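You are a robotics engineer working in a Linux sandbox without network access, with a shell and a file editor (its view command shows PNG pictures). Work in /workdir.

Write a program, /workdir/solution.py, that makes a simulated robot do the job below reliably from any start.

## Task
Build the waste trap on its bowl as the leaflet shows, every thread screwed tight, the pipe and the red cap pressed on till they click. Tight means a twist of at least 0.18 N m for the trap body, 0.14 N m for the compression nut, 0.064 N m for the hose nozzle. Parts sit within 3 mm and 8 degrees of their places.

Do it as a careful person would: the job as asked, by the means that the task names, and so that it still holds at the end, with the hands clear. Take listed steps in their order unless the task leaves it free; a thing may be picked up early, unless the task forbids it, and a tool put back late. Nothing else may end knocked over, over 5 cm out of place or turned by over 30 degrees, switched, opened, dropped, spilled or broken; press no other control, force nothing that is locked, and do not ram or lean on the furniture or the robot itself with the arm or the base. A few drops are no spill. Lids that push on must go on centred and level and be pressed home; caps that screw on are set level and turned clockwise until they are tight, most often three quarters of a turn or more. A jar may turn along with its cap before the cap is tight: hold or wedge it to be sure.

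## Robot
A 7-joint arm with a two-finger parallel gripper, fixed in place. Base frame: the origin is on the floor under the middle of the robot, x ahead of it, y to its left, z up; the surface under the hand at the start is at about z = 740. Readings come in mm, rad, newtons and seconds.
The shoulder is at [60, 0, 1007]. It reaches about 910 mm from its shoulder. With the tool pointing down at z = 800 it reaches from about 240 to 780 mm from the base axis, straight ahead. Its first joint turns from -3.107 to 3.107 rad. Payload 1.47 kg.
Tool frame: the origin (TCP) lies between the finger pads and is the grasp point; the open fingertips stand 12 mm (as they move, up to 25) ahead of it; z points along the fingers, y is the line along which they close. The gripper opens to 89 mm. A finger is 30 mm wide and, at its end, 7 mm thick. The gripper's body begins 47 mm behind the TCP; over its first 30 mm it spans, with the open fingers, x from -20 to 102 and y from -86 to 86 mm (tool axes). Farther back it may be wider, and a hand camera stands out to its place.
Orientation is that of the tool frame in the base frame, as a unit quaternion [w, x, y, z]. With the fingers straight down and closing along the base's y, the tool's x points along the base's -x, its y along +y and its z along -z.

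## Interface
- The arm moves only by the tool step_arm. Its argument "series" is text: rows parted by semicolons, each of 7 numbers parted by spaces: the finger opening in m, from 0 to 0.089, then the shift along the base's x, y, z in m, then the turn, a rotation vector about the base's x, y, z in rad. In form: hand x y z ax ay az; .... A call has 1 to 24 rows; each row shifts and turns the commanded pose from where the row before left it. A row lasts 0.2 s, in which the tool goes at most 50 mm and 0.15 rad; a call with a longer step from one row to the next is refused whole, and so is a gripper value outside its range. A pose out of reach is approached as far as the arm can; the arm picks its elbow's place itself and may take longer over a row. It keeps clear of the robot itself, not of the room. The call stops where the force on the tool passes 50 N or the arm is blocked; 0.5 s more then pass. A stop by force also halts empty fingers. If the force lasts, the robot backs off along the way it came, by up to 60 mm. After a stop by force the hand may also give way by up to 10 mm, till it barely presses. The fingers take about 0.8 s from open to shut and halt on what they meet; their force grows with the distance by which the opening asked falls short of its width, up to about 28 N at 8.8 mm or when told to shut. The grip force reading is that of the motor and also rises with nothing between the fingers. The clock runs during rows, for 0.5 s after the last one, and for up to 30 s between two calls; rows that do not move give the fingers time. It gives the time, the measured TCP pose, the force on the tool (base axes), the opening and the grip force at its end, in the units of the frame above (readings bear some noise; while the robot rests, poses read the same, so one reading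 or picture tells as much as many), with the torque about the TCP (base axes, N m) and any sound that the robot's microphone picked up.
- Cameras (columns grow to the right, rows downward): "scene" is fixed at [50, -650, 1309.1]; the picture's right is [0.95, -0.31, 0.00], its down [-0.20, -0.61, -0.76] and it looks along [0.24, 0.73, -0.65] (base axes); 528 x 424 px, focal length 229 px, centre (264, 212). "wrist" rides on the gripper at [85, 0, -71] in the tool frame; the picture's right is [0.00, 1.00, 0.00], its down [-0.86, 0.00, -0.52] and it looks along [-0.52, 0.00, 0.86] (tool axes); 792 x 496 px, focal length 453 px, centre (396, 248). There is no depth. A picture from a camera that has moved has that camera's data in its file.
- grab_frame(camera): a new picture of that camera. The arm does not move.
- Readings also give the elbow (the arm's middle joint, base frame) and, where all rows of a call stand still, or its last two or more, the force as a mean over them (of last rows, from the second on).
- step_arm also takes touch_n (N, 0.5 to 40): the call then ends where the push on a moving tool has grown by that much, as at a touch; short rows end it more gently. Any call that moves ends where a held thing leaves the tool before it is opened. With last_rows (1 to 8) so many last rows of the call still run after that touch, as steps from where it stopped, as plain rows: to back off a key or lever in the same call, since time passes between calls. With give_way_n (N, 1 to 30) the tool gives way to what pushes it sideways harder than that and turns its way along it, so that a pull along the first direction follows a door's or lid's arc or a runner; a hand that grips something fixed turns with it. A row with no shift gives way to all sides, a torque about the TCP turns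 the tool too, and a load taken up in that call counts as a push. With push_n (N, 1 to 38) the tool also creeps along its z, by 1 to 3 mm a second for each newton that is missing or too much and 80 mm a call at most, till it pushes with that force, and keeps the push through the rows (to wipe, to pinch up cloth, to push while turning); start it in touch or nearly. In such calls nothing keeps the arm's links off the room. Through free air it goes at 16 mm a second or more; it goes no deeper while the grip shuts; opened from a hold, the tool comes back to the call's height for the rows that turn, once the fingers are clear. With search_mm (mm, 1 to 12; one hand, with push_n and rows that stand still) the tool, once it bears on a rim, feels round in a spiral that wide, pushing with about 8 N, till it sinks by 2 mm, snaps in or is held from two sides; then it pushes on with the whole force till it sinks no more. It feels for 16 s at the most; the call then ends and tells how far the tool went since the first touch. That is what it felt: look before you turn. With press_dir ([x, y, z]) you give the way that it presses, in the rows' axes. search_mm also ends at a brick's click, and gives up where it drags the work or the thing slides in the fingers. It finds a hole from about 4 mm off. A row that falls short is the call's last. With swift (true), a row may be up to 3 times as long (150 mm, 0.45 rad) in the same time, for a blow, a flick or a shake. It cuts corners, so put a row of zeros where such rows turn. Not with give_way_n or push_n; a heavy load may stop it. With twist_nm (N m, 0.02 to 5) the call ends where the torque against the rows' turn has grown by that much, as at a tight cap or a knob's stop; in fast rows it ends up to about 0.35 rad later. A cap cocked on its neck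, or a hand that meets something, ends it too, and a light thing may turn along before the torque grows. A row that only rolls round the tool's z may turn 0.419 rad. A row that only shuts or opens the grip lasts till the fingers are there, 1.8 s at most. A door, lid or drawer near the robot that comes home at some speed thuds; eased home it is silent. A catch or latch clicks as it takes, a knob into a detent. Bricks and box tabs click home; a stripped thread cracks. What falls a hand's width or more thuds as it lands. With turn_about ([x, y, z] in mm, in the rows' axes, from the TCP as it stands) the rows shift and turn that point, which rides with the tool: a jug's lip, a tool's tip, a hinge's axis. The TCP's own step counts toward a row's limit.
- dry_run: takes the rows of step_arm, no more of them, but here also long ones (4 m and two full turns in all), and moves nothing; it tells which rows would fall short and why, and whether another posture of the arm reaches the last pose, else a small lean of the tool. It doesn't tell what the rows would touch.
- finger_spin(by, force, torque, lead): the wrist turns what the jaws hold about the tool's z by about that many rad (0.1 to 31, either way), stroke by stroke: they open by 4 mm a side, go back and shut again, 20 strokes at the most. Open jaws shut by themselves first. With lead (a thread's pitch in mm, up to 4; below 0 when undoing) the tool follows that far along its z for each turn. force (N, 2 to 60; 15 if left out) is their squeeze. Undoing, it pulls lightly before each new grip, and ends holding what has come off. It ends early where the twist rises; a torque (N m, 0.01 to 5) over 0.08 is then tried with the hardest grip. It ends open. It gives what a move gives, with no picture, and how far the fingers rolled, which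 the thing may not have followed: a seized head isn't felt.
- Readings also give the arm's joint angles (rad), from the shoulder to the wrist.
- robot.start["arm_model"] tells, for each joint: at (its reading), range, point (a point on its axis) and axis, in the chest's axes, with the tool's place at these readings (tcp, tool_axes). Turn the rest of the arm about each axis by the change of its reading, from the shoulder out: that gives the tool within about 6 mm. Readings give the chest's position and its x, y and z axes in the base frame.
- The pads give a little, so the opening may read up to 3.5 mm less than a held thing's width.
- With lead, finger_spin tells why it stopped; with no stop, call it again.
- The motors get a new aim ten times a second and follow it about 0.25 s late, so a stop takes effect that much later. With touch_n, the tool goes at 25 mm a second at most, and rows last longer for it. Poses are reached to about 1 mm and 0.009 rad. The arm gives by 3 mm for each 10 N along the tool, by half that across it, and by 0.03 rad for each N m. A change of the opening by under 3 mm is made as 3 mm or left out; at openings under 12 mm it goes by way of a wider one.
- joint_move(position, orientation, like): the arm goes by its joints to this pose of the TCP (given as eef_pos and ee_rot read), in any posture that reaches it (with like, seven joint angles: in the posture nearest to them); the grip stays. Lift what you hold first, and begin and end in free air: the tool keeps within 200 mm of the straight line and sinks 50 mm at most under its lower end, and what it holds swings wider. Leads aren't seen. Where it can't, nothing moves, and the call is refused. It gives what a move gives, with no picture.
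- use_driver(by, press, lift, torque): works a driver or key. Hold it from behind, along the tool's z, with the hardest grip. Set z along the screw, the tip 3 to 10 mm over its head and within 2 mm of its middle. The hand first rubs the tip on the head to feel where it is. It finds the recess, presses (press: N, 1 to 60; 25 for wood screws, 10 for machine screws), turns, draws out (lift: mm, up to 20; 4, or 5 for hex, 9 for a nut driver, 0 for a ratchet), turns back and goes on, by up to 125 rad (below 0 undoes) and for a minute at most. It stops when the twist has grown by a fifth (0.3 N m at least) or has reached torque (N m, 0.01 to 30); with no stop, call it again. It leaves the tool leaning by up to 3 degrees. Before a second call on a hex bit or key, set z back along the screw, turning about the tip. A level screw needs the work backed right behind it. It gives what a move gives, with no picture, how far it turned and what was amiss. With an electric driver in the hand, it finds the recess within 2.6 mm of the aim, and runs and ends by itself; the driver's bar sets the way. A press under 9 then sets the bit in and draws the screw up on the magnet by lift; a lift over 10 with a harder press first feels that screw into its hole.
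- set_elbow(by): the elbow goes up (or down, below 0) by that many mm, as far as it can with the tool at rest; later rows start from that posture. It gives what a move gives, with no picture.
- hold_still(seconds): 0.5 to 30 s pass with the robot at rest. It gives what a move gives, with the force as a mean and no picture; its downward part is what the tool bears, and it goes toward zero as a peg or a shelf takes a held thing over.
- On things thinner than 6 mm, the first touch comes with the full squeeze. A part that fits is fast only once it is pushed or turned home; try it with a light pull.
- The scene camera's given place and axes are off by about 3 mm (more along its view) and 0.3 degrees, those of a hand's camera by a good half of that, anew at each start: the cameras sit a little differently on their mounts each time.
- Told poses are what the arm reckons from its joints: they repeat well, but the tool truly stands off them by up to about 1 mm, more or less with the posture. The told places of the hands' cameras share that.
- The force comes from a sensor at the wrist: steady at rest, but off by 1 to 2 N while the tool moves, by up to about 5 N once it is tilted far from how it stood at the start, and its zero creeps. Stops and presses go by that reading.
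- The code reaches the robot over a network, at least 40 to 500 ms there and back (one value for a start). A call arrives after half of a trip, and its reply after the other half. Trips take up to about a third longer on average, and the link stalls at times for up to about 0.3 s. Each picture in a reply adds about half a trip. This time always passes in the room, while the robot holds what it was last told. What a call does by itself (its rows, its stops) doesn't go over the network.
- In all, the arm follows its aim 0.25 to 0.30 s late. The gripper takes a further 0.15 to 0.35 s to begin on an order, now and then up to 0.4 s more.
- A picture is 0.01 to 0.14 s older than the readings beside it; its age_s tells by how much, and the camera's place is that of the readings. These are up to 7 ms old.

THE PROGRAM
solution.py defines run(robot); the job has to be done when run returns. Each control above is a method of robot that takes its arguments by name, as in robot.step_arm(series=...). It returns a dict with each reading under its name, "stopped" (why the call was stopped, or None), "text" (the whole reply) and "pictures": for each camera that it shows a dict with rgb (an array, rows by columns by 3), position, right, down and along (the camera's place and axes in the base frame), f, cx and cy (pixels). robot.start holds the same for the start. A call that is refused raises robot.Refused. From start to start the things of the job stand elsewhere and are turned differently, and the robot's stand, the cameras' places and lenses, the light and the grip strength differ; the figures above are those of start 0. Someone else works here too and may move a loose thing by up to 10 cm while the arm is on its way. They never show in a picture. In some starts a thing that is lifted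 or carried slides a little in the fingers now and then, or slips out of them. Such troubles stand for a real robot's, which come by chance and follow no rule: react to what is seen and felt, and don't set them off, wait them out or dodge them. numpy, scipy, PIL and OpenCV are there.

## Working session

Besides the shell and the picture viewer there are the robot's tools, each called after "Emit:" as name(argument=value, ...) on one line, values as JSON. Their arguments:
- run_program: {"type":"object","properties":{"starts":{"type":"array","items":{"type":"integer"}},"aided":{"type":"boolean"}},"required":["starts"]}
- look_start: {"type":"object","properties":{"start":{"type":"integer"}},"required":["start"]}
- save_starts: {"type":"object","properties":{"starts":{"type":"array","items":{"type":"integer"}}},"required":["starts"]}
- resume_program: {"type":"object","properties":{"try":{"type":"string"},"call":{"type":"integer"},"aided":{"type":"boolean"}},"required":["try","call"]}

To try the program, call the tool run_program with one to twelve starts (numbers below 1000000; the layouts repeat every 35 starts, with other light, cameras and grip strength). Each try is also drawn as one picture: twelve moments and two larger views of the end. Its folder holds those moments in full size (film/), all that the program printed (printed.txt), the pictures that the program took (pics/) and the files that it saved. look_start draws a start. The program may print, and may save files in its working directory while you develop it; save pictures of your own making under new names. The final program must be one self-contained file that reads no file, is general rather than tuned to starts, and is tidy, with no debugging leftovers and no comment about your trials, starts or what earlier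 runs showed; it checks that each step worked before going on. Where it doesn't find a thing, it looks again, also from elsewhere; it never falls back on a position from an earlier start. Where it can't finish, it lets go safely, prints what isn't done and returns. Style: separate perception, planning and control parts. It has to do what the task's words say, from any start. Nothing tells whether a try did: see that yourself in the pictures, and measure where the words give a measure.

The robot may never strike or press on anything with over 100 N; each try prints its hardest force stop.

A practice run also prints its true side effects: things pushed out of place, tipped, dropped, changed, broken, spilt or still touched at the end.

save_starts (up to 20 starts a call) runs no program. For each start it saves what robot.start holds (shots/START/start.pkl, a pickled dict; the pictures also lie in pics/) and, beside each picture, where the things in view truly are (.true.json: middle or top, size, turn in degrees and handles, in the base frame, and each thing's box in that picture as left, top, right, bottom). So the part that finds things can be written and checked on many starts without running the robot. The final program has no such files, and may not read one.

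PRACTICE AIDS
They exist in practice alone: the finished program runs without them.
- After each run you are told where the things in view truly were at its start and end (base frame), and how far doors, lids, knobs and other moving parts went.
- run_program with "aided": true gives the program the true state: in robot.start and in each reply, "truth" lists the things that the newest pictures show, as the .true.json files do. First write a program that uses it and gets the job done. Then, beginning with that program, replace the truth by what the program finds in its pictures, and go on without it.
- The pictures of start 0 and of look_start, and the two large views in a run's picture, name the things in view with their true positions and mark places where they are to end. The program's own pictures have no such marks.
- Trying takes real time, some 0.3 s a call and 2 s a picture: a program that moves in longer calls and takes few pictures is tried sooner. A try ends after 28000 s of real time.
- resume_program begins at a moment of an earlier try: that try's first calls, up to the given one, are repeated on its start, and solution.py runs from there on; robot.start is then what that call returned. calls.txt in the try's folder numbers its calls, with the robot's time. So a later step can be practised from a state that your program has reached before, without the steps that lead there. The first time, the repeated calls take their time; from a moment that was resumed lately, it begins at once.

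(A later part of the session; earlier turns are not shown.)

```bash
cd /workdir && cat dev/src/00_head* dev/src/10_shapes* dev/src/15_kit*
```

```text
"""Builds the waste trap on its bowl as the leaflet shows.

Sections: geometry, the kit's shapes, perception, planning, control, and the job itself.
Lengths are in mm and angles in rad; poses are in the base frame unless said otherwise.
"""
import copy
import enum
import functools
import itertools
from dataclasses import dataclass

import cv2
import numpy as np
from scipy import ndimage
from scipy.linalg import block_diag
from scipy.spatial.transform import Rotation


# ======================================================================================
# Geometry
# ======================================================================================

X, Y, UP = np.eye(3)
DOWN = np.diag([-1.0, 1.0, -1.0])       # the tool's axes when it points straight down
deg = np.radians


def unit(v):
    v = np.asarray(v, float)
    return v / np.maximum(np.linalg.norm(v, axis=-1, keepdims=True), 1e-12)


def turn(vector):
    """Rotation matrices of rotation vectors."""
    return Rotation.from_rotvec(vector).as_matrix()


def turn_vector(matrix):
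    return Rotation.from_matrix(matrix).as_rotvec()


def yawed(angle):
    return turn(np.multiply.outer(angle, UP))


def pitched(angle):
    return turn(np.multiply.outer(angle, Y))


def heading(angle):
    angle = np.asarray(angle, float)
    return np.stack([np.cos(angle), np.sin(angle), np.zeros_like(angle)], -1)


def bearing(v):
    v = np.asarray(v)
    return np.arctan2(v[..., 1], v[..., 0])


def wrap(angle):
    return (angle + np.pi) % (2 * np.pi) - np.pi


def angle_between(a, b):
    return np.arccos(np.clip(np.sum(unit(a) * unit(b), -1), -1, 1))


def swing(a, b):
    """The shortest rotation that takes direction a to direction b."""
    axis = np.cross(a, b)
    if np.linalg.norm(axis) < 1e-9:
        axis = np.cross(a, X if abs(a[0]) < 0.9 else Y)
    return turn(unit(axis) * angle_between(a, b))


def flat_distance(a, b):
    return np.linalg.norm((np.asarray(a) - b)[..., :2], axis=-1)


class Pose:
    """A rigid placement, or a batch of them: position p and rotation matrix R."""

    def __init__(self, p=(0, 0, 0), R=None):
        self.p = np.array(p, float)
        self.R = np.eye(3) if R is None else np.array(R, float)

    def __matmul__(self, other):
        return Pose(self.p + np.einsum('...ij,...j->...i', self.R, other.p), self.R @ other.R)

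    def __getitem__(self, index):
        return Pose(self.p[index], self.R[index])

    def __len__(self):
        return len(self.p)

    @staticmethod
    def stack(poses):
        return Pose([q.p for q in poses], [q.R for q in poses])

    def inverse(self):
        back = np.swapaxes(self.R, -1, -2)
        return Pose(-np.einsum('...ij,...j->...i', back, self.p), back)

    def apply(self, points):
        """Own coordinates to outer ones; a batch gives one set of points for each pose."""
        points = np.asarray(points, float)
        if self.p.ndim == 1:
            return points @ self.R.T + self.p
        return points @ np.swapaxes(self.R, -1, -2) + self.p[:, None]

    def local(self, points):
        return (points - self.p) @ self.R

    def shifted(self, by):
        p = self.p + by
        return Pose(p, np.broadcast_to(self.R, p.shape + (3,)))

    def turned(self, rotation, about):
        return Pose(about + rotation @ (self.p - about), rotation @ self.R)

    def backed(self, by):
        """Drawn back along its own z."""
        return self.shifted(-by * self.axis)

    @property
    def axis(self):
        return self.R[..., 2]

    @property
    def tilt(self):
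        return angle_between(self.axis, UP)

    @property
    def yaw(self):
        return bearing(self.R[..., 0])


# ======================================================================================
# Shapes: what the things on the table look like
# ======================================================================================

def box_distance(*overhangs):
    """Signed distance from a box, given how far the points stand out along each of its axes."""
    return np.sqrt(sum(np.maximum(d, 0) ** 2 for d in overhangs)) + np.minimum(np.max(overhangs, 0), 0)


class Lathe:
    """A body of revolution about its frame's z.

    The profile is a closed list of (radius, height) that runs outward along the bottom,
    up the outside and back down the bore.
    """

    def __init__(self, profile, frame=None):
        self.frame = frame or Pose()
        self.a = np.array(profile, float)
        self.b = np.roll(self.a, -1, 0)
        along = unit(self.b - self.a)
        self.normal = np.column_stack([along[:, 1], -along[:, 0]])
        outer = self.normal[:, 0] > 0.3
        self.drums = np.column_stack([np.maximum(self.a, self.b)[:, 0], self.a[:, 1], self.b[:, 1]])[outer]

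    def cloud(self, spacing):
        """Points all over the surface."""
        rings = []
        for a, b in zip(self.a, self.b):
            for r, z in np.linspace(a, b, int(np.linalg.norm(b - a) / spacing) + 1, endpoint=False):
                rings.append(r * heading(np.linspace(0, 2 * np.pi, int(2 * np.pi * r / spacing) + 1, endpoint=False)) + z * UP)
        return self.frame.apply(np.concatenate(rings))

    def distance(self, points):
        """Signed distance from the body with its bore filled in."""
        local = self.frame.local(points)
        r, z = np.hypot(local[..., 0], local[..., 1]), local[..., 2]
        return np.min([box_distance(r - radius, np.maximum(low - z, z - high)) for radius, low, high in self.drums], 0)

    def edges(self, eye, spacing):
        """Rims and flanks that face the eye: points, tangents and outward normals."""
        eye = self.frame.local(eye)
        found = []
        for (r, z), after, before in zip(self.a, self.normal, np.roll(self.normal, 1, 0)):
            if r < 0.5:
                continue
            out = heading(np.linspace(0, 2 * np.pi, max(12, int(2 * np.pi * r / spacing)), endpoint=False))
            points = r * out + z * UP
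            n1, n2 = before[0] * out + before[1] * UP, after[0] * out + after[1] * UP
            seen1, seen2 = (np.sum(n * (eye - points), 1) > 0 for n in (n1, n2))
            convex = before[0] * after[1] - before[1] * after[0] > 0
            keep = ((seen1 ^ seen2) & convex) | (seen1 & seen2 & (before @ after < 0.8))
            found.append((points[keep], np.cross(UP, out)[keep], unit(n1 + n2)[keep]))
        for a, b, (nr, nz) in zip(self.a, self.b, self.normal):
            count = int(np.linalg.norm(b - a) / spacing)
            cosine = (a[0] - nz * (eye[2] - a[1]) / max(nr, 1e-6)) / max(np.hypot(*eye[:2]), 1e-6)
            if nr < 0.3 or count == 0 or abs(cosine) >= 1:
                continue
            rz = a + (b - a) * ((np.arange(count) + 0.5) / count)[:, None]
            for side in (-1, 1):
                out = heading(bearing(eye) + side * np.arccos(cosine))
                tangent, normal = nr * UP - nz * out, nr * out + nz * UP
                found.append((rz[:, :1] * out + rz[:, 1:] * UP, np.tile(tangent, (count, 1)), np.tile(normal, (count, 1))))
        points, tangents, normals = (np.concatenate(column) for column in zip(*found))
        return self.frame.apply(points), tangents @ self.frame.R.T, normals @ self.frame.R.T

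    def hits(self, starts, ends):
        """Whether each line from a start to an end meets the surface."""
        o = self.frame.local(starts)[:, None]
        d = self.frame.local(ends).reshape(-1, 1, 3) - o
        (nr, nz), (ra, za), span = self.normal.T, self.a.T, self.b - self.a
        level = nr * ra + nz * (za - o[..., 2])
        a = nr ** 2 * np.sum(d[..., :2] ** 2, -1) - (nz * d[..., 2]) ** 2
        b = nr ** 2 * np.sum(o[..., :2] * d[..., :2], -1) + level * nz * d[..., 2]
        c = nr ** 2 * np.sum(o[..., :2] ** 2, -1) - level ** 2
        root = b * b - a * c
        real = (root >= 0) | (np.abs(nr) < 1e-6)
        root, a = np.sqrt(np.maximum(root, 0)), np.where(np.abs(a) < 1e-9, 1e-9, a)
        met = np.zeros(len(o), bool)
        for t in ((-b - root) / a, (-b + root) / a):
            spot = o + t[..., None] * d
            dr, dz = np.hypot(spot[..., 0], spot[..., 1]) - ra, spot[..., 2] - za
            share = (dr * span[:, 0] + dz * span[:, 1]) / np.sum(span ** 2, 1)
            met |= np.any(real & (t > 0) & (t < 1) & (share >= 0) & (share <= 1) & (np.abs(dr * nr + dz * nz) < 0.02), 1)
        return met


class Block:
    """A box that spans the given ranges of its frame's x, y and z."""

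    def __init__(self, xs, ys, zs, frame=None):
        spans = np.array([xs, ys, zs], float)
        self.frame = (frame or Pose()) @ Pose(spans.mean(1))
        self.half = np.abs(spans[:, 1] - spans[:, 0]) / 2

    def cloud(self, spacing):
        ticks = [np.linspace(-h, h, int(np.ceil(2 * h / spacing)) + 1) for h in self.half]
        grid = np.stack(np.meshgrid(*ticks), -1).reshape(-1, 3)
        return self.frame.apply(grid[np.any(np.abs(grid) > self.half - 1e-6, 1)])

    def distance(self, points):
        return box_distance(*np.moveaxis(np.abs(self.frame.local(points)) - self.half, -1, 0))

    def edges(self, eye, spacing):
        eye, axes, found = self.frame.local(eye), np.eye(3), []
        for k, s1, s2 in itertools.product(range(3), (-1, 1), (-1, 1)):
            n1, n2 = s1 * axes[k - 1], s2 * axes[k - 2]
            middle = (n1 + n2) * self.half
            if max(n1 @ (eye - middle), n2 @ (eye - middle)) > 0:
                count = int(2 * self.half[k] / spacing)
                points = middle + np.outer((np.arange(count) + 0.5) / max(count, 1) * 2 - 1, axes[k] * self.half)
                found.append((points, np.tile(axes[k], (count, 1)), np.tile(unit(n1 + n2), (count, 1))))
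        points, tangents, normals = (np.concatenate(column) for column in zip(*found))
        return self.frame.apply(points), tangents @ self.frame.R.T, normals @ self.frame.R.T

    def hits(self, starts, ends):
        o = self.frame.local(starts)
        d = self.frame.local(ends) - o
        d = np.where(np.abs(d) < 1e-9, 1e-9, d)
        near, far = (-np.sign(d) * self.half - o) / d, (np.sign(d) * self.half - o) / d
        return np.maximum(near.max(1), 0) < np.minimum(far.min(1), 1)


class Shape:
    """A thing made of lathes and blocks, with its origin in the middle of its foot and z up its axis."""

    def __init__(self, *pieces):
        self.pieces = pieces
        points = np.concatenate([piece.cloud(8) for piece in pieces])
        self.middle = (points.min(0) + points.max(0)) / 2
        self.radius = np.linalg.norm(points - self.middle, axis=1).max()
        self.height = points[:, 2].max()
        self.clouds = {}

    def cloud(self, spacing):
        if spacing not in self.clouds:
            self.clouds[spacing] = np.concatenate([piece.cloud(spacing) for piece in self.pieces])
        return self.clouds[spacing]

    def distance(self, points):
        return np.min([piece.distance(points) for piece in self.pieces], 0)

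    def hides(self, points, eye):
        return np.any([piece.hits(points, eye) for piece in self.pieces], 0)

    def edges(self, eye, spacing):
        """Points, tangents and outward normals of the edges that show from the eye."""
        columns = zip(*(piece.edges(eye, spacing) for piece in self.pieces))
        points, tangents, normals = (np.concatenate(column) for column in columns)
        seen = ~self.hides(points + 0.15 * normals, eye)
        return points[seen], tangents[seen], normals[seen]

    def outline(self, eye, spacing):
        """Points of the edges behind which the background shows."""
        points, _, normals = self.edges(eye, spacing)
        beside = points + 0.3 * normals
        return points[~self.hides(beside, 2 * beside - eye)]


def joined(*things):
    """One shape from pairs of shape and pose."""
    pieces = []
    for shape, pose in things:
        for piece in map(copy.copy, shape.pieces):
            piece.frame = pose @ piece.frame
            pieces.append(piece)
    return Shape(*pieces)


def clearance(points, things, limit=60.0):
    """For each set of points, the least distance to any of the things, up to a limit."""
    least = np.full(points.shape[:-1], limit)
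    for shape, pose in things:
        near = np.sum((points - pose.apply(shape.middle)) ** 2, -1) < (shape.radius + limit) ** 2
        if near.any():
            least[near] = np.minimum(least[near], shape.distance(pose.local(points[near])))
    return least.min(-1)


def sideways(height):
    """The frame of a lathe whose axis runs along x at this height."""
    return Pose([0, 0, height], pitched(deg(90)))


def peg(x, y, *steps):
    """A peg on a parts board, from its steps' radii and top heights."""
    profile, floor = [(0, SLAB)], SLAB
    for radius, top in steps:
        profile += [(radius, floor), (radius, top)]
        floor = top
    return Lathe(profile + [(0, floor)], Pose([x, y, 0]))


TABLE = 740.0       # height of the table top
SLAB = 12.0         # thickness of the boards and of the stand's plate

BOWL = Shape(Lathe([(0, 12), (28.9, 12), (28.9, 27.9), (37.9, 27.9), (37.9, 28), (28.9, 28), (28.9, 46), (23.8, 46),
                    (23.8, 60.2), (23, 61), (20.8, 61), (20.8, 19.6), (0, 19.6)]))
SEALING_RING = Shape(Lathe([(25.3, 0), (28, 0), (28.9, 0.9), (28.9, 3.1), (28, 4), (25.3, 4), (24.4, 3.1), (24.4, 0.9)]))
BODY = Shape(Lathe([(24.7, 0), (29.9, 0), (29.9, 14), (26.9, 14), (26.9, 52.5), (24.8, 54), (24.8, 70), (23.2, 70),
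                    (23.2, 66.2), (20.1, 66.2), (20.1, 14), (24.7, 14)]),
             Lathe([(15, 24), (18.9, 24), (18.9, 41.8), (21.9, 41.8), (21.9, 56), (16.7, 56), (16.7, 45), (15, 45)],
                   sideways(33)))
BLUE_WASHER = Shape(Lathe([(20, 0), (22.4, 0), (22.7, 6.5), (22.2, 7), (20.5, 7), (20, 6.5)]))
NUT = Shape(Lathe([(25.6, 0), (28.3, 0), (28.3, 16.5), (27, 18), (21.5, 18), (20.6, 17), (20.6, 15), (25.6, 15)]))
PIPE = Shape(Lathe([(17, 0), (19, 0), (19.9, 1), (19.9, 76), (27.3, 76), (27.3, 90), (23.5, 90), (23.5, 80), (17, 80)]),
             Lathe([(0, 18), (9.5, 18), (9.5, 60), (0, 60)], sideways(52)),
             Lathe([(0, 42.5), (10.9, 45), (10.9, 70.5), (9.5, 72), (7.3, 72), (7.3, 55), (0, 55)], Pose([66, 0, 0])))
NOZZLE = Shape(Lathe([(11.3, 0), (14.3, 0), (14.3, 13), (13.2, 14), (10.4, 14), (10.4, 23.8), (9, 24.2), (9, 33.1),
                      (8.2, 34), (6.4, 34), (6.4, 12), (11.3, 12)]))
CAP = Shape(Lathe([(8.7, 0), (11.8, 0), (11.8, 11.8), (7, 12.6), (0, 13), (0, 10), (8.7, 10)]))
FLAT_WASHER = Shape(Lathe([(18.3, 0), (22.9, 0), (22.9, 4), (18.3, 4)]))

PLATE = Shape(Block((-70, 70), (-70, 70), (0, SLAB)))
LUG = Shape(Block((37, 51.3), (-7, 7), (14, 28)))
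STAND = Shape(*BOWL.pieces, *PLATE.pieces, *LUG.pieces)
BOARD = Shape(Block((-115, 115), (-140, 140), (0, SLAB)))
TRAP_PEGS = Shape(peg(50, -70, (28.5, 26), (23.5, 28)), peg(-50, -70, (22.5, 26), (19, 28)))
INLET_PEGS = Shape(peg(60, -70, (22.5, 26), (17.3, 28)), peg(33, 64, (16, 38)))
LEAF = Shape(Block((-210, 210), (0, 3), (0, 282), Pose([0, -96.5, 0], turn(deg(-20) * X))))
LEAFLET = Shape(*LEAF.pieces, Block((-210, 210), (-3, 0), (0, 282), Pose([0, 96.5, 0], turn(deg(20) * X))))


def fingertip(opening):
    """How far the fingertips stand ahead of the TCP."""
    return np.sqrt(55 ** 2 - (opening / 2 - 9.2) ** 2) - 29.8


@functools.lru_cache(maxsize=None)
def fingers(opening):
    """Both fingers in the tool frame: pads, the ribs behind them, and knuckles."""
    tip, pieces = fingertip(opening), []
    for side in (-1, 1):
        for half_width, ys, zs in ((15, (0, 7), (-36, 0)), (9, (7, 14), (-45, -10)), (13, (3, 29), (-62, -33))):
            pieces.append(Block((-half_width, half_width), side * (opening / 2 + np.array(ys)), tip + np.array(zs)))
    return Shape(*pieces)


CAMERA = Pose([85, 0, -71], pitched(deg(-31.11)) @ yawed(deg(90)))      # in the tool frame, as designed
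PALM = Shape(Block((-20, 20), (-86, 86), (-95, -47)), Block((-38, 38), (-52, 52), (-165, -77)),
             Block((-47, 47), (-14, 14), (-28, 2), CAMERA), Block((20, 95), (-25, 25), (-135, -85)),
             Lathe([(0, -280), (48, -280), (48, -165), (0, -165)]))


# ======================================================================================
# The kit
# ======================================================================================

class Paint(enum.IntEnum):
    CLOTH, WOOD, GREY, GREEN, BLUE, RED, BROWN, BLACK = range(8)


@dataclass(eq=False)
class Part:
    name: str
    shape: Shape
    paint: Paint
    seat: Pose                  # its place in the finished trap, in the stand's frame
    mouth: float                # how far over its seat it first meets the trap
    ring: bool = False          # it is thin and flat, and waits on a peg
    keyed: bool = False         # it has a side branch, so its turn about its axis matters
    aslant: bool = False        # it may be set on the trap with the hand at a slant, and finished from above
    clicks: bool = False        # it is a push fit
    grip: tuple = None          # a rigid part: radius of the band to hold it by, and the fingertips' height on it
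    wall: tuple = None          # a soft ring, held by its wall: inner and outer radius
    lean: float = 0.0           # how far the hand leans to get under that wall while the ring is on its peg
    thread: float = 0.0         # how far it sinks while it is screwed on
    twist: float = 0.0          # the twist to tighten it with (N m), with a margin over what is asked
    thumb: float = 0.0          # the opening at which the fingertips can press it down


BRANCH = 66.0       # from the pipe's axis to its spigot's
TURNS = 3           # of each thread
PEG = 26.0          # height of the rings on their pegs
BOSS = 2.0          # how far a peg stands up inside its ring

SEAL = Part('sealing ring', SEALING_RING, Paint.BLACK, Pose([0, 0, 46]), 15,
            ring=True, wall=(24.4, 28.9), lean=deg(22), thumb=50)
TRAP = Part('trap body', BODY, Paint.GREY, Pose([0, 0, 50], yawed(deg(90))), 11,
            keyed=True, grip=(24.8, 56), thread=9, twist=0.3)
WASHER = Part('compression washer', BLUE_WASHER, Paint.BLUE, Pose([0, 0, 116.2]), 3.8,
              ring=True, wall=(20, 22.7), thumb=40)
LOCKNUT = Part('compression nut', NUT, Paint.GREY, Pose([0, 0, 109]), 11,
               grip=(28.3, 3), thread=9, twist=0.23)
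INLET = Part('inlet pipe', PIPE, Paint.GREY, Pose([0, 0, 90], yawed(deg(180))), 37,
             keyed=True, aslant=True, clicks=True, grip=(27.3, 77), thumb=42)
SPOUT = Part('hose nozzle', NOZZLE, Paint.GREY, Pose([-BRANCH, 0, 151]), 11,
             aslant=True, grip=(14.3, 3), thread=7, twist=0.12)
PLUG = Part('red cap', CAP, Paint.RED, Pose([-BRANCH, 0, 175]), 10,
            aslant=True, clicks=True, grip=(11.8, 2))
GASKET = Part('flat washer', FLAT_WASHER, Paint.BROWN, Pose([0, 0, 170]), 10,
              ring=True, grip=(22.9, -0.3), thumb=19)
PARTS = (SEAL, TRAP, WASHER, LOCKNUT, INLET, SPOUT, PLUG, GASKET)       # in the leaflet's order
```

```bash
cd /workdir && cat dev/src/20_vision* dev/src/24_layout*
```

```text
# ======================================================================================
# Perception
# ======================================================================================

class Lens:
    """What has been learnt about the hand camera: how it truly sits, and its colour cast."""

    # log(red / green) and log(blue / green) of each paint but black
    HUES = np.array([(-0.18, 0.14), (0.16, -0.30), (0.02, -0.05), (-0.13, -0.11), (-0.34, 0.42), (0.74, -0.13), (0.37, -0.23)])

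    def __init__(self):
        self.mount = Pose()
        self.cast = np.zeros(2)
        self.offsets = []

    def place(self, frame, tool):
        """The camera's told place, less the steady offset by which it differs from the arm's own reckoning."""
        axes = np.column_stack([frame['right'], frame['down'], frame['along']])
        self.offsets.append(frame['position'] - tool.apply(CAMERA.p))
        return Pose(frame['position'] - np.median(self.offsets, 0), Rotation.from_matrix(axes).as_matrix())

    def paints(self, hues):
        return np.argmin([np.sum((hues - self.cast - hue) ** 2, -1) for hue in self.HUES], 0)

    def balance(self, pictures):
        """Takes the cast from the table and the boards."""
        hues = np.concatenate([picture.hues[picture.free][::20] for picture in pictures])
        for _ in range(3):
            paints = self.paints(hues)
            found = [np.median(hues[paints == p], 0) - self.HUES[p] for p in (Paint.CLOTH, Paint.WOOD) if np.any(paints == p)]
            self.cast = np.mean(found, 0) if found else self.cast


class Picture:
    """One frame of the hand camera, with its geometry. The fingers are masked out, and so is a load (a shape in the tool frame)."""

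    def __init__(self, frame, lens, tool, opening, load=None):
        self.told = lens.place(frame, tool)
        self.lens, self.tool, self.f, self.opening = lens, self.told @ CAMERA.inverse(), frame['f'], opening
        self.centre = np.array([frame['cx'], frame['cy']]) - 0.5
        self.size = np.array(frame['rgb'].shape[1::-1])
        self.tones = cv2.GaussianBlur(np.log(frame['rgb'].astype(np.float32) + 12), (0, 0), 0.7)
        self.camera = self.told @ lens.mount
        hidden = np.zeros(self.size[::-1], np.uint8)
        for piece in fingers(round(opening)).pieces + (load.pieces if load else ()):
            corners = np.clip(self.project(tool.apply(piece.cloud(8))), -1e4, 1e4)
            cv2.fillConvexPoly(hidden, cv2.convexHull(corners.astype(np.int32)), 1)
        self.free = cv2.dilate(hidden, np.ones((11, 11), np.uint8)) == 0
        self.painted = functools.lru_cache(maxsize=None)(self.painted)

    @property
    def hues(self):
        return cv2.GaussianBlur(self.tones[..., [0, 2]] - self.tones[..., [1]], (0, 0), 0.7)

    def paints(self):
        return self.lens.paints(self.hues).astype(np.uint8)

    def painted(self, paint):
        """Where the picture has this paint. Thin rings blur, so they are also told by contrast."""
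        if paint not in (Paint.BLACK, Paint.BLUE):
            return self.paints == paint
        width = np.ones((int(12 * self.f / (self.camera.p[2] - TABLE)) | 1,) * 2, np.uint8)
        if paint == Paint.BLUE:
            blue = ((self.hues - self.lens.cast) @ [-1, 1]).astype(np.float32)
            return (self.paints == paint) | (blue > 0.15) & (cv2.morphologyEx(blue, cv2.MORPH_TOPHAT, width) > 0.25)
        dip = cv2.morphologyEx(self.tones.max(-1), cv2.MORPH_BLACKHAT, width)
        return (dip > 0.2) & (self.paints == Paint.GREY) | (dip > 0.6) & (self.paints == Paint.WOOD)

    def project(self, points):
        local = self.camera.local(points)
        return self.centre + self.f * local[..., :2] / np.maximum(local[..., 2:], 1e-3)

    def rays(self, pixels):
        flat = (np.asarray(pixels, float) - self.centre) / self.f
        return unit(np.concatenate([flat, np.ones_like(flat[..., :1])], -1) @ self.camera.R.T)

    def on_level(self, pixels, height):
        rays = self.rays(pixels)
        return self.camera.p + rays * (height - self.camera.p[2]) / np.minimum(rays[..., 2:], -1e-3)

    def frames(self, pixels):
        return np.all((pixels >= 3) & (pixels < self.size - 3), -1)

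    def shows(self, pixels):
        """Whether pixels lie in the frame and clear of the fingers."""
        at = np.clip(np.round(pixels), 0, self.size - 1).astype(int)
        return self.frames(pixels) & self.free[at[..., 1], at[..., 0]]

    @staticmethod
    def sample(image, pixels):
        pixels = pixels.astype(np.float32)
        return cv2.remap(image, pixels[..., 0], pixels[..., 1], cv2.INTER_LINEAR, borderMode=cv2.BORDER_REPLICATE)


def edge_spacing(picture, pose):
    return max(1.0, 4 * np.linalg.norm(pose.p - picture.camera.p) / picture.f)


def match_edges(picture, shape, pose, reach, covers, masked):
    """Pairs the edges that the shape should show with edges in the picture, within reach (pixels).

    Gives the points (base frame), their normals in the picture, how far along these the picture's
    edge lies, and how clear it is (0 to 1).
    """
    eye = picture.camera.p
    points, tangents, _ = shape.edges(pose.local(eye), edge_spacing(picture, pose))
    points, tangents = pose.apply(points), tangents @ pose.R.T
    pixels = picture.project(points)
    keep = picture.shows(pixels) if masked else picture.frames(pixels)
    for other, at in covers:
        keep &= ~other.hides(at.local(points), at.local(eye))
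    points, pixels = points[keep], pixels[keep]
    if not len(points):
        return points, pixels, np.zeros(0), np.zeros(0)
    along = unit(picture.project(points + 0.1 * tangents[keep]) - pixels)
    normals = np.column_stack([along[:, 1], -along[:, 0]])
    offsets = np.arange(-np.ceil(reach) - 1.5, np.ceil(reach) + 1.6, 0.5)
    line = pixels[:, None] + offsets[:, None] * normals[:, None]
    tones = sum(picture.sample(picture.tones, line + s * along[:, None]) for s in (-1.2, 0, 1.2)) / 3
    slope = tones[:, 2:] - tones[:, :-2]
    grey = slope.mean(-1, keepdims=True)
    strength = np.sqrt(grey[..., 0] ** 2 + 4 * np.sum((slope - grey) ** 2, -1))
    left, middle, right = strength[:, :-2], strength[:, 1:-1], strength[:, 2:]
    offsets = offsets[2:-2]
    clear = middle ** 2 / (middle ** 2 + 0.05 ** 2)
    merit = ((middle >= left) & (middle > right)) * clear * middle ** 0.4 * np.exp(-(offsets / reach) ** 2)
    rows, best = np.arange(len(points)), merit.argmax(1)
    left, middle, right = left[rows, best], middle[rows, best], right[rows, best]
    fine = np.clip(0.25 * (right - left) / np.maximum(2 * middle - left - right, 1e-6), -0.3, 0.3)
    return points, normals, offsets[best] + fine, clear[rows, best] * (merit[rows, best] > 0)


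def edge_gradients(picture, points, normals):
    """How far each edge moves along its normal (pixels) for each mm that its point moves."""
    local = picture.camera.local(points)
    depth = local[:, 2:]
    return picture.f / depth * np.hstack([normals, -np.sum(normals * local[:, :2], 1, keepdims=True) / depth]) @ picture.camera.R.T


def edge_equations(picture, shape, pose, reach, covers, masked=True):
    """Rows for a least-squares step of the pose (shift, turn) and of the camera, with misses and weights."""
    points, normals, miss, clear = match_edges(picture, shape, pose, reach, covers, masked)
    pull = edge_gradients(picture, points, normals)
    own = pull @ picture.camera.R
    rows = np.hstack([pull, np.cross(points - pose.p, pull), -own, -np.cross(picture.camera.local(points), own)])
    return rows, miss, clear / (1 + (2 * miss / reach) ** 2)


def doubt(shifts, turns, axes=np.eye(3)):
    """How firmly a fit keeps to its guess, given how far that may be off along and about some axes."""
    return block_diag(*(axes @ np.diag(1 / np.square(spread)) @ axes.T for spread in (shifts, turns)))


def fit_step(pose, guess, firmness, rows, miss, weight):
    """One least-squares step of a pose."""
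    drift = np.r_[pose.p - guess.p, turn_vector(pose.R @ guess.R.T)]
    step = np.linalg.solve(rows.T @ (rows * weight[:, None]) + firmness, rows.T @ (weight * miss) - firmness @ drift)
    return Pose(pose.p + step[:3], turn(step[3:]) @ pose.R)


def refine(shape, guess, pictures, firmness, reaches=(10, 7, 5, 3, 2, 1.5), covers=()):
    """Fits a shape's edges to pictures. Gives its pose and the share of its edges that were found."""
    pose, sharpness = guess, 0.0
    for reach in reaches:
        found = [edge_equations(picture, shape, pose, reach, covers) for picture in pictures]
        rows, miss, weight = (np.concatenate(column) for column in zip(*found))
        if len(miss) < 10:
            return pose, 0.0
        pose, sharpness = fit_step(pose, guess, firmness, rows[:, :6], miss, weight / reach ** 2), weight.mean()
    return pose, sharpness


class PadOutline:
    """The far edge and the end of each open finger pad in the tool frame, as the hand camera sees them."""

    def __init__(self, opening):
        self.corner = np.array([-15.7, opening / 2 + 0.7, fingertip(opening) - 0.9])

    def edges(self, eye, spacing):
        runs = [(self.corner + length * along, along) for along in (X, -UP) for length in np.arange(5, 25, spacing / 2)]
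        points, tangents = np.array(runs).swapaxes(0, 1)
        return np.vstack([points, points * [1, -1, 1]]), np.vstack([tangents, tangents]), None


def calibrate(lens, pictures, slabs, opening):
    """Finds how the hand camera truly sits, from the finger pads near by and from slabs on the table far off.

    slabs are pairs of shape and pose; they are given back with their poses mended.
    """
    count, start = len(slabs), [pose for _, pose in slabs]
    firmness = 1 / np.r_[np.tile([20, 20, 0.7, 1e-5, 1e-5, 0.05], count), 2, 2, 2, 0.004, 0.004, 0.004] ** 2
    for reach in (12, 8, 6, 4, 3, 2, 1.5, 1.5):
        drift = [np.r_[pose.p - first.p, 0, 0, 0] for (_, pose), first in zip(slabs, start)]
        left, right = np.diag(firmness), -firmness * np.concatenate([*drift, lens.mount.p, turn_vector(lens.mount.R)])
        for picture in pictures:
            for k, (shape, pose) in enumerate([*slabs, (PadOutline(opening), picture.tool)]):
                rows, miss, weight = edge_equations(picture, shape, pose, reach, (), masked=k < count)
                wide = np.zeros((len(rows), len(firmness)))
                wide[:, 6 * k:6 * k + 6], wide[:, -6:] = rows[:, :6], rows[:, 6:]
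                left += wide.T @ (wide * weight[:, None]) / reach ** 2
                right += wide.T @ (weight * miss) / reach ** 2
        steps = np.linalg.solve(left, right).reshape(-1, 6)
        slabs = [(shape, Pose(pose.p + step[:3], turn(step[3:]) @ pose.R)) for (shape, pose), step in zip(slabs, steps)]
        lens.mount = lens.mount @ Pose(steps[-1, :3], turn(steps[-1, 3:]))
        for picture in pictures:
            picture.camera = picture.told @ lens.mount
    return slabs


class Ground:
    """The paints of some pictures, laid out on a level grid at one height."""

    CELL = 4.0

    def __init__(self, pictures, height, centre, reach):
        ticks = np.arange(-reach, reach + 1, self.CELL)
        self.points = np.stack(np.meshgrid(centre[0] + ticks, centre[1] + ticks, [height]), -1)[:, :, 0]
        self.votes = np.zeros((len(Paint), len(ticks), len(ticks)), np.float32)
        for picture in pictures:
            pixels = picture.project(self.points)
            rows, columns = np.nonzero(picture.shows(pixels))
            u, v = np.round(pixels[rows, columns]).astype(int).T
            self.votes[picture.paints[v, u], rows, columns] += 1
        self.seen = self.votes.any(0)

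    def share(self, *paints):
        return self.votes[list(paints)].sum(0) / np.maximum(self.votes.sum(0), 1)

    def match(self, slab, signs, yaws):
        """Lays a slab where the signs are most positive inside it and negative around it. Gives pose and score."""
        ticks = self.CELL * np.arange(-int(slab.radius / self.CELL) - 30, int(slab.radius / self.CELL) + 31)
        grid = np.stack(np.meshgrid(ticks, ticks, [SLAB / 2]), -1)[:, :, 0]
        best = None, -1.0
        for yaw in yaws:
            distance = slab.distance(grid @ yawed(yaw))
            inside, around = distance < 0, (distance >= 0) & (distance < 20)
            scores = cv2.filter2D(signs.astype(np.float32), -1, inside / inside.sum() - around / around.sum(),
                                  borderType=cv2.BORDER_CONSTANT) / 2
            if scores.max() > best[1]:
                best = Pose([*self.points.reshape(-1, 3)[scores.argmax(), :2], TABLE], yawed(yaw)), scores.max()
        return best


ON_TABLE = doubt((6, 6, 0.01), (1e-4, 1e-4, 0.06))


def find_boards(pictures, ground):
    """The parts boards and their pegs, as pairs of shape and pose."""
    signs, found = ground.share(Paint.WOOD) - ground.share(Paint.CLOTH), []
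    for _ in range(2):
        pose, score = ground.match(BOARD, signs, deg(np.arange(0, 180, 4)))
        if score < 0.45:
            break
        pose = refine(BOARD, pose, pictures, ON_TABLE)[0]
        signs[BOARD.distance(pose.local(ground.points)) < 10] = 0
        options = [(pegs, pose @ Pose(R=yawed(yaw))) for pegs in (TRAP_PEGS, INLET_PEGS) for yaw in (0, np.pi)]
        found += [(BOARD, pose), max(options, key=lambda option: refine(*option, pictures, 20 * ON_TABLE, (3, 2, 1.5))[1])]
    return found


def find_stand(pictures, ground, branches):
    """The pose of the bowl's stand, with x toward its lug, or None.

    The square plate leaves four choices; the lug and the branches (points in the stand's frame) decide.
    """
    signs = ground.share(Paint.GREEN) - ground.share(Paint.CLOTH, Paint.WOOD)
    pose, score = ground.match(PLATE, signs, deg(np.arange(0, 90, 4)))
    if score < 0.3:
        return None
    pose = refine(PLATE, pose, pictures, ON_TABLE, (14, 10, 7, 5, 3, 2))[0]
    points = np.vstack([Block((40, 50), (-5, 5), (28, 28.1)).cloud(1), *branches])

    def greyness(option):
        votes = []
        for picture in pictures:
            pixels = picture.project(option.apply(points[~BOWL.hides(points, option.local(picture.camera.p))]))
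            u, v = np.round(pixels[picture.shows(pixels)]).astype(int).T
            votes.extend(picture.paints[v, u] == Paint.GREY)
        return (np.sum(votes) + 1) / (len(votes) + 2)

    return max((pose @ Pose(R=yawed(k * np.pi / 2)) for k in range(4)), key=greyness)


def find_table(ground, slabs):
    """The corners of the table top, as far as it has been seen."""
    top = ground.share(Paint.CLOTH) > 0.3
    for shape, pose in slabs:
        top |= shape.distance(pose.local(ground.points)) < 10
    labels, count = ndimage.label(ndimage.binary_opening(top, iterations=2))
    largest = labels == 1 + np.argmax(np.bincount(labels.ravel(), minlength=2)[1:])
    if not count:
        return None
    return cv2.convexHull(cv2.boxPoints(cv2.minAreaRect(ground.points[largest, :2].astype(np.float32))))[:, 0]


def inside_by(outline, points):
    """How far points lie inside a convex, counter-clockwise outline."""
    along = unit(np.roll(outline, -1, 0) - outline)
    inward = np.column_stack([-along[:, 1], along[:, 0]])
    return np.min(points[..., :2] @ inward.T - np.sum(outline * inward, 1), -1)


def find_leaflet(pictures, ground, outline):
    """The pose of the leaflet, from the patch of table that it hides, or None."""
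    hidden = ground.share(Paint.CLOTH, Paint.WOOD) < 0.01
    signs = np.where(hidden, 1, -1) * (ground.seen & (inside_by(outline, ground.points) > 0))
    pose, score = ground.match(Shape(Block((-210, 210), (-96.5, 96.5), (0, SLAB))), signs, deg(np.arange(0, 180, 4)))
    if score < 0.3:
        return None
    if pose.local(np.zeros(3))[1] > 0:
        pose = pose @ Pose(R=yawed(np.pi))
    return refine(LEAF, pose, pictures, ON_TABLE, (20, 14, 10, 7, 5, 3))[0]
```

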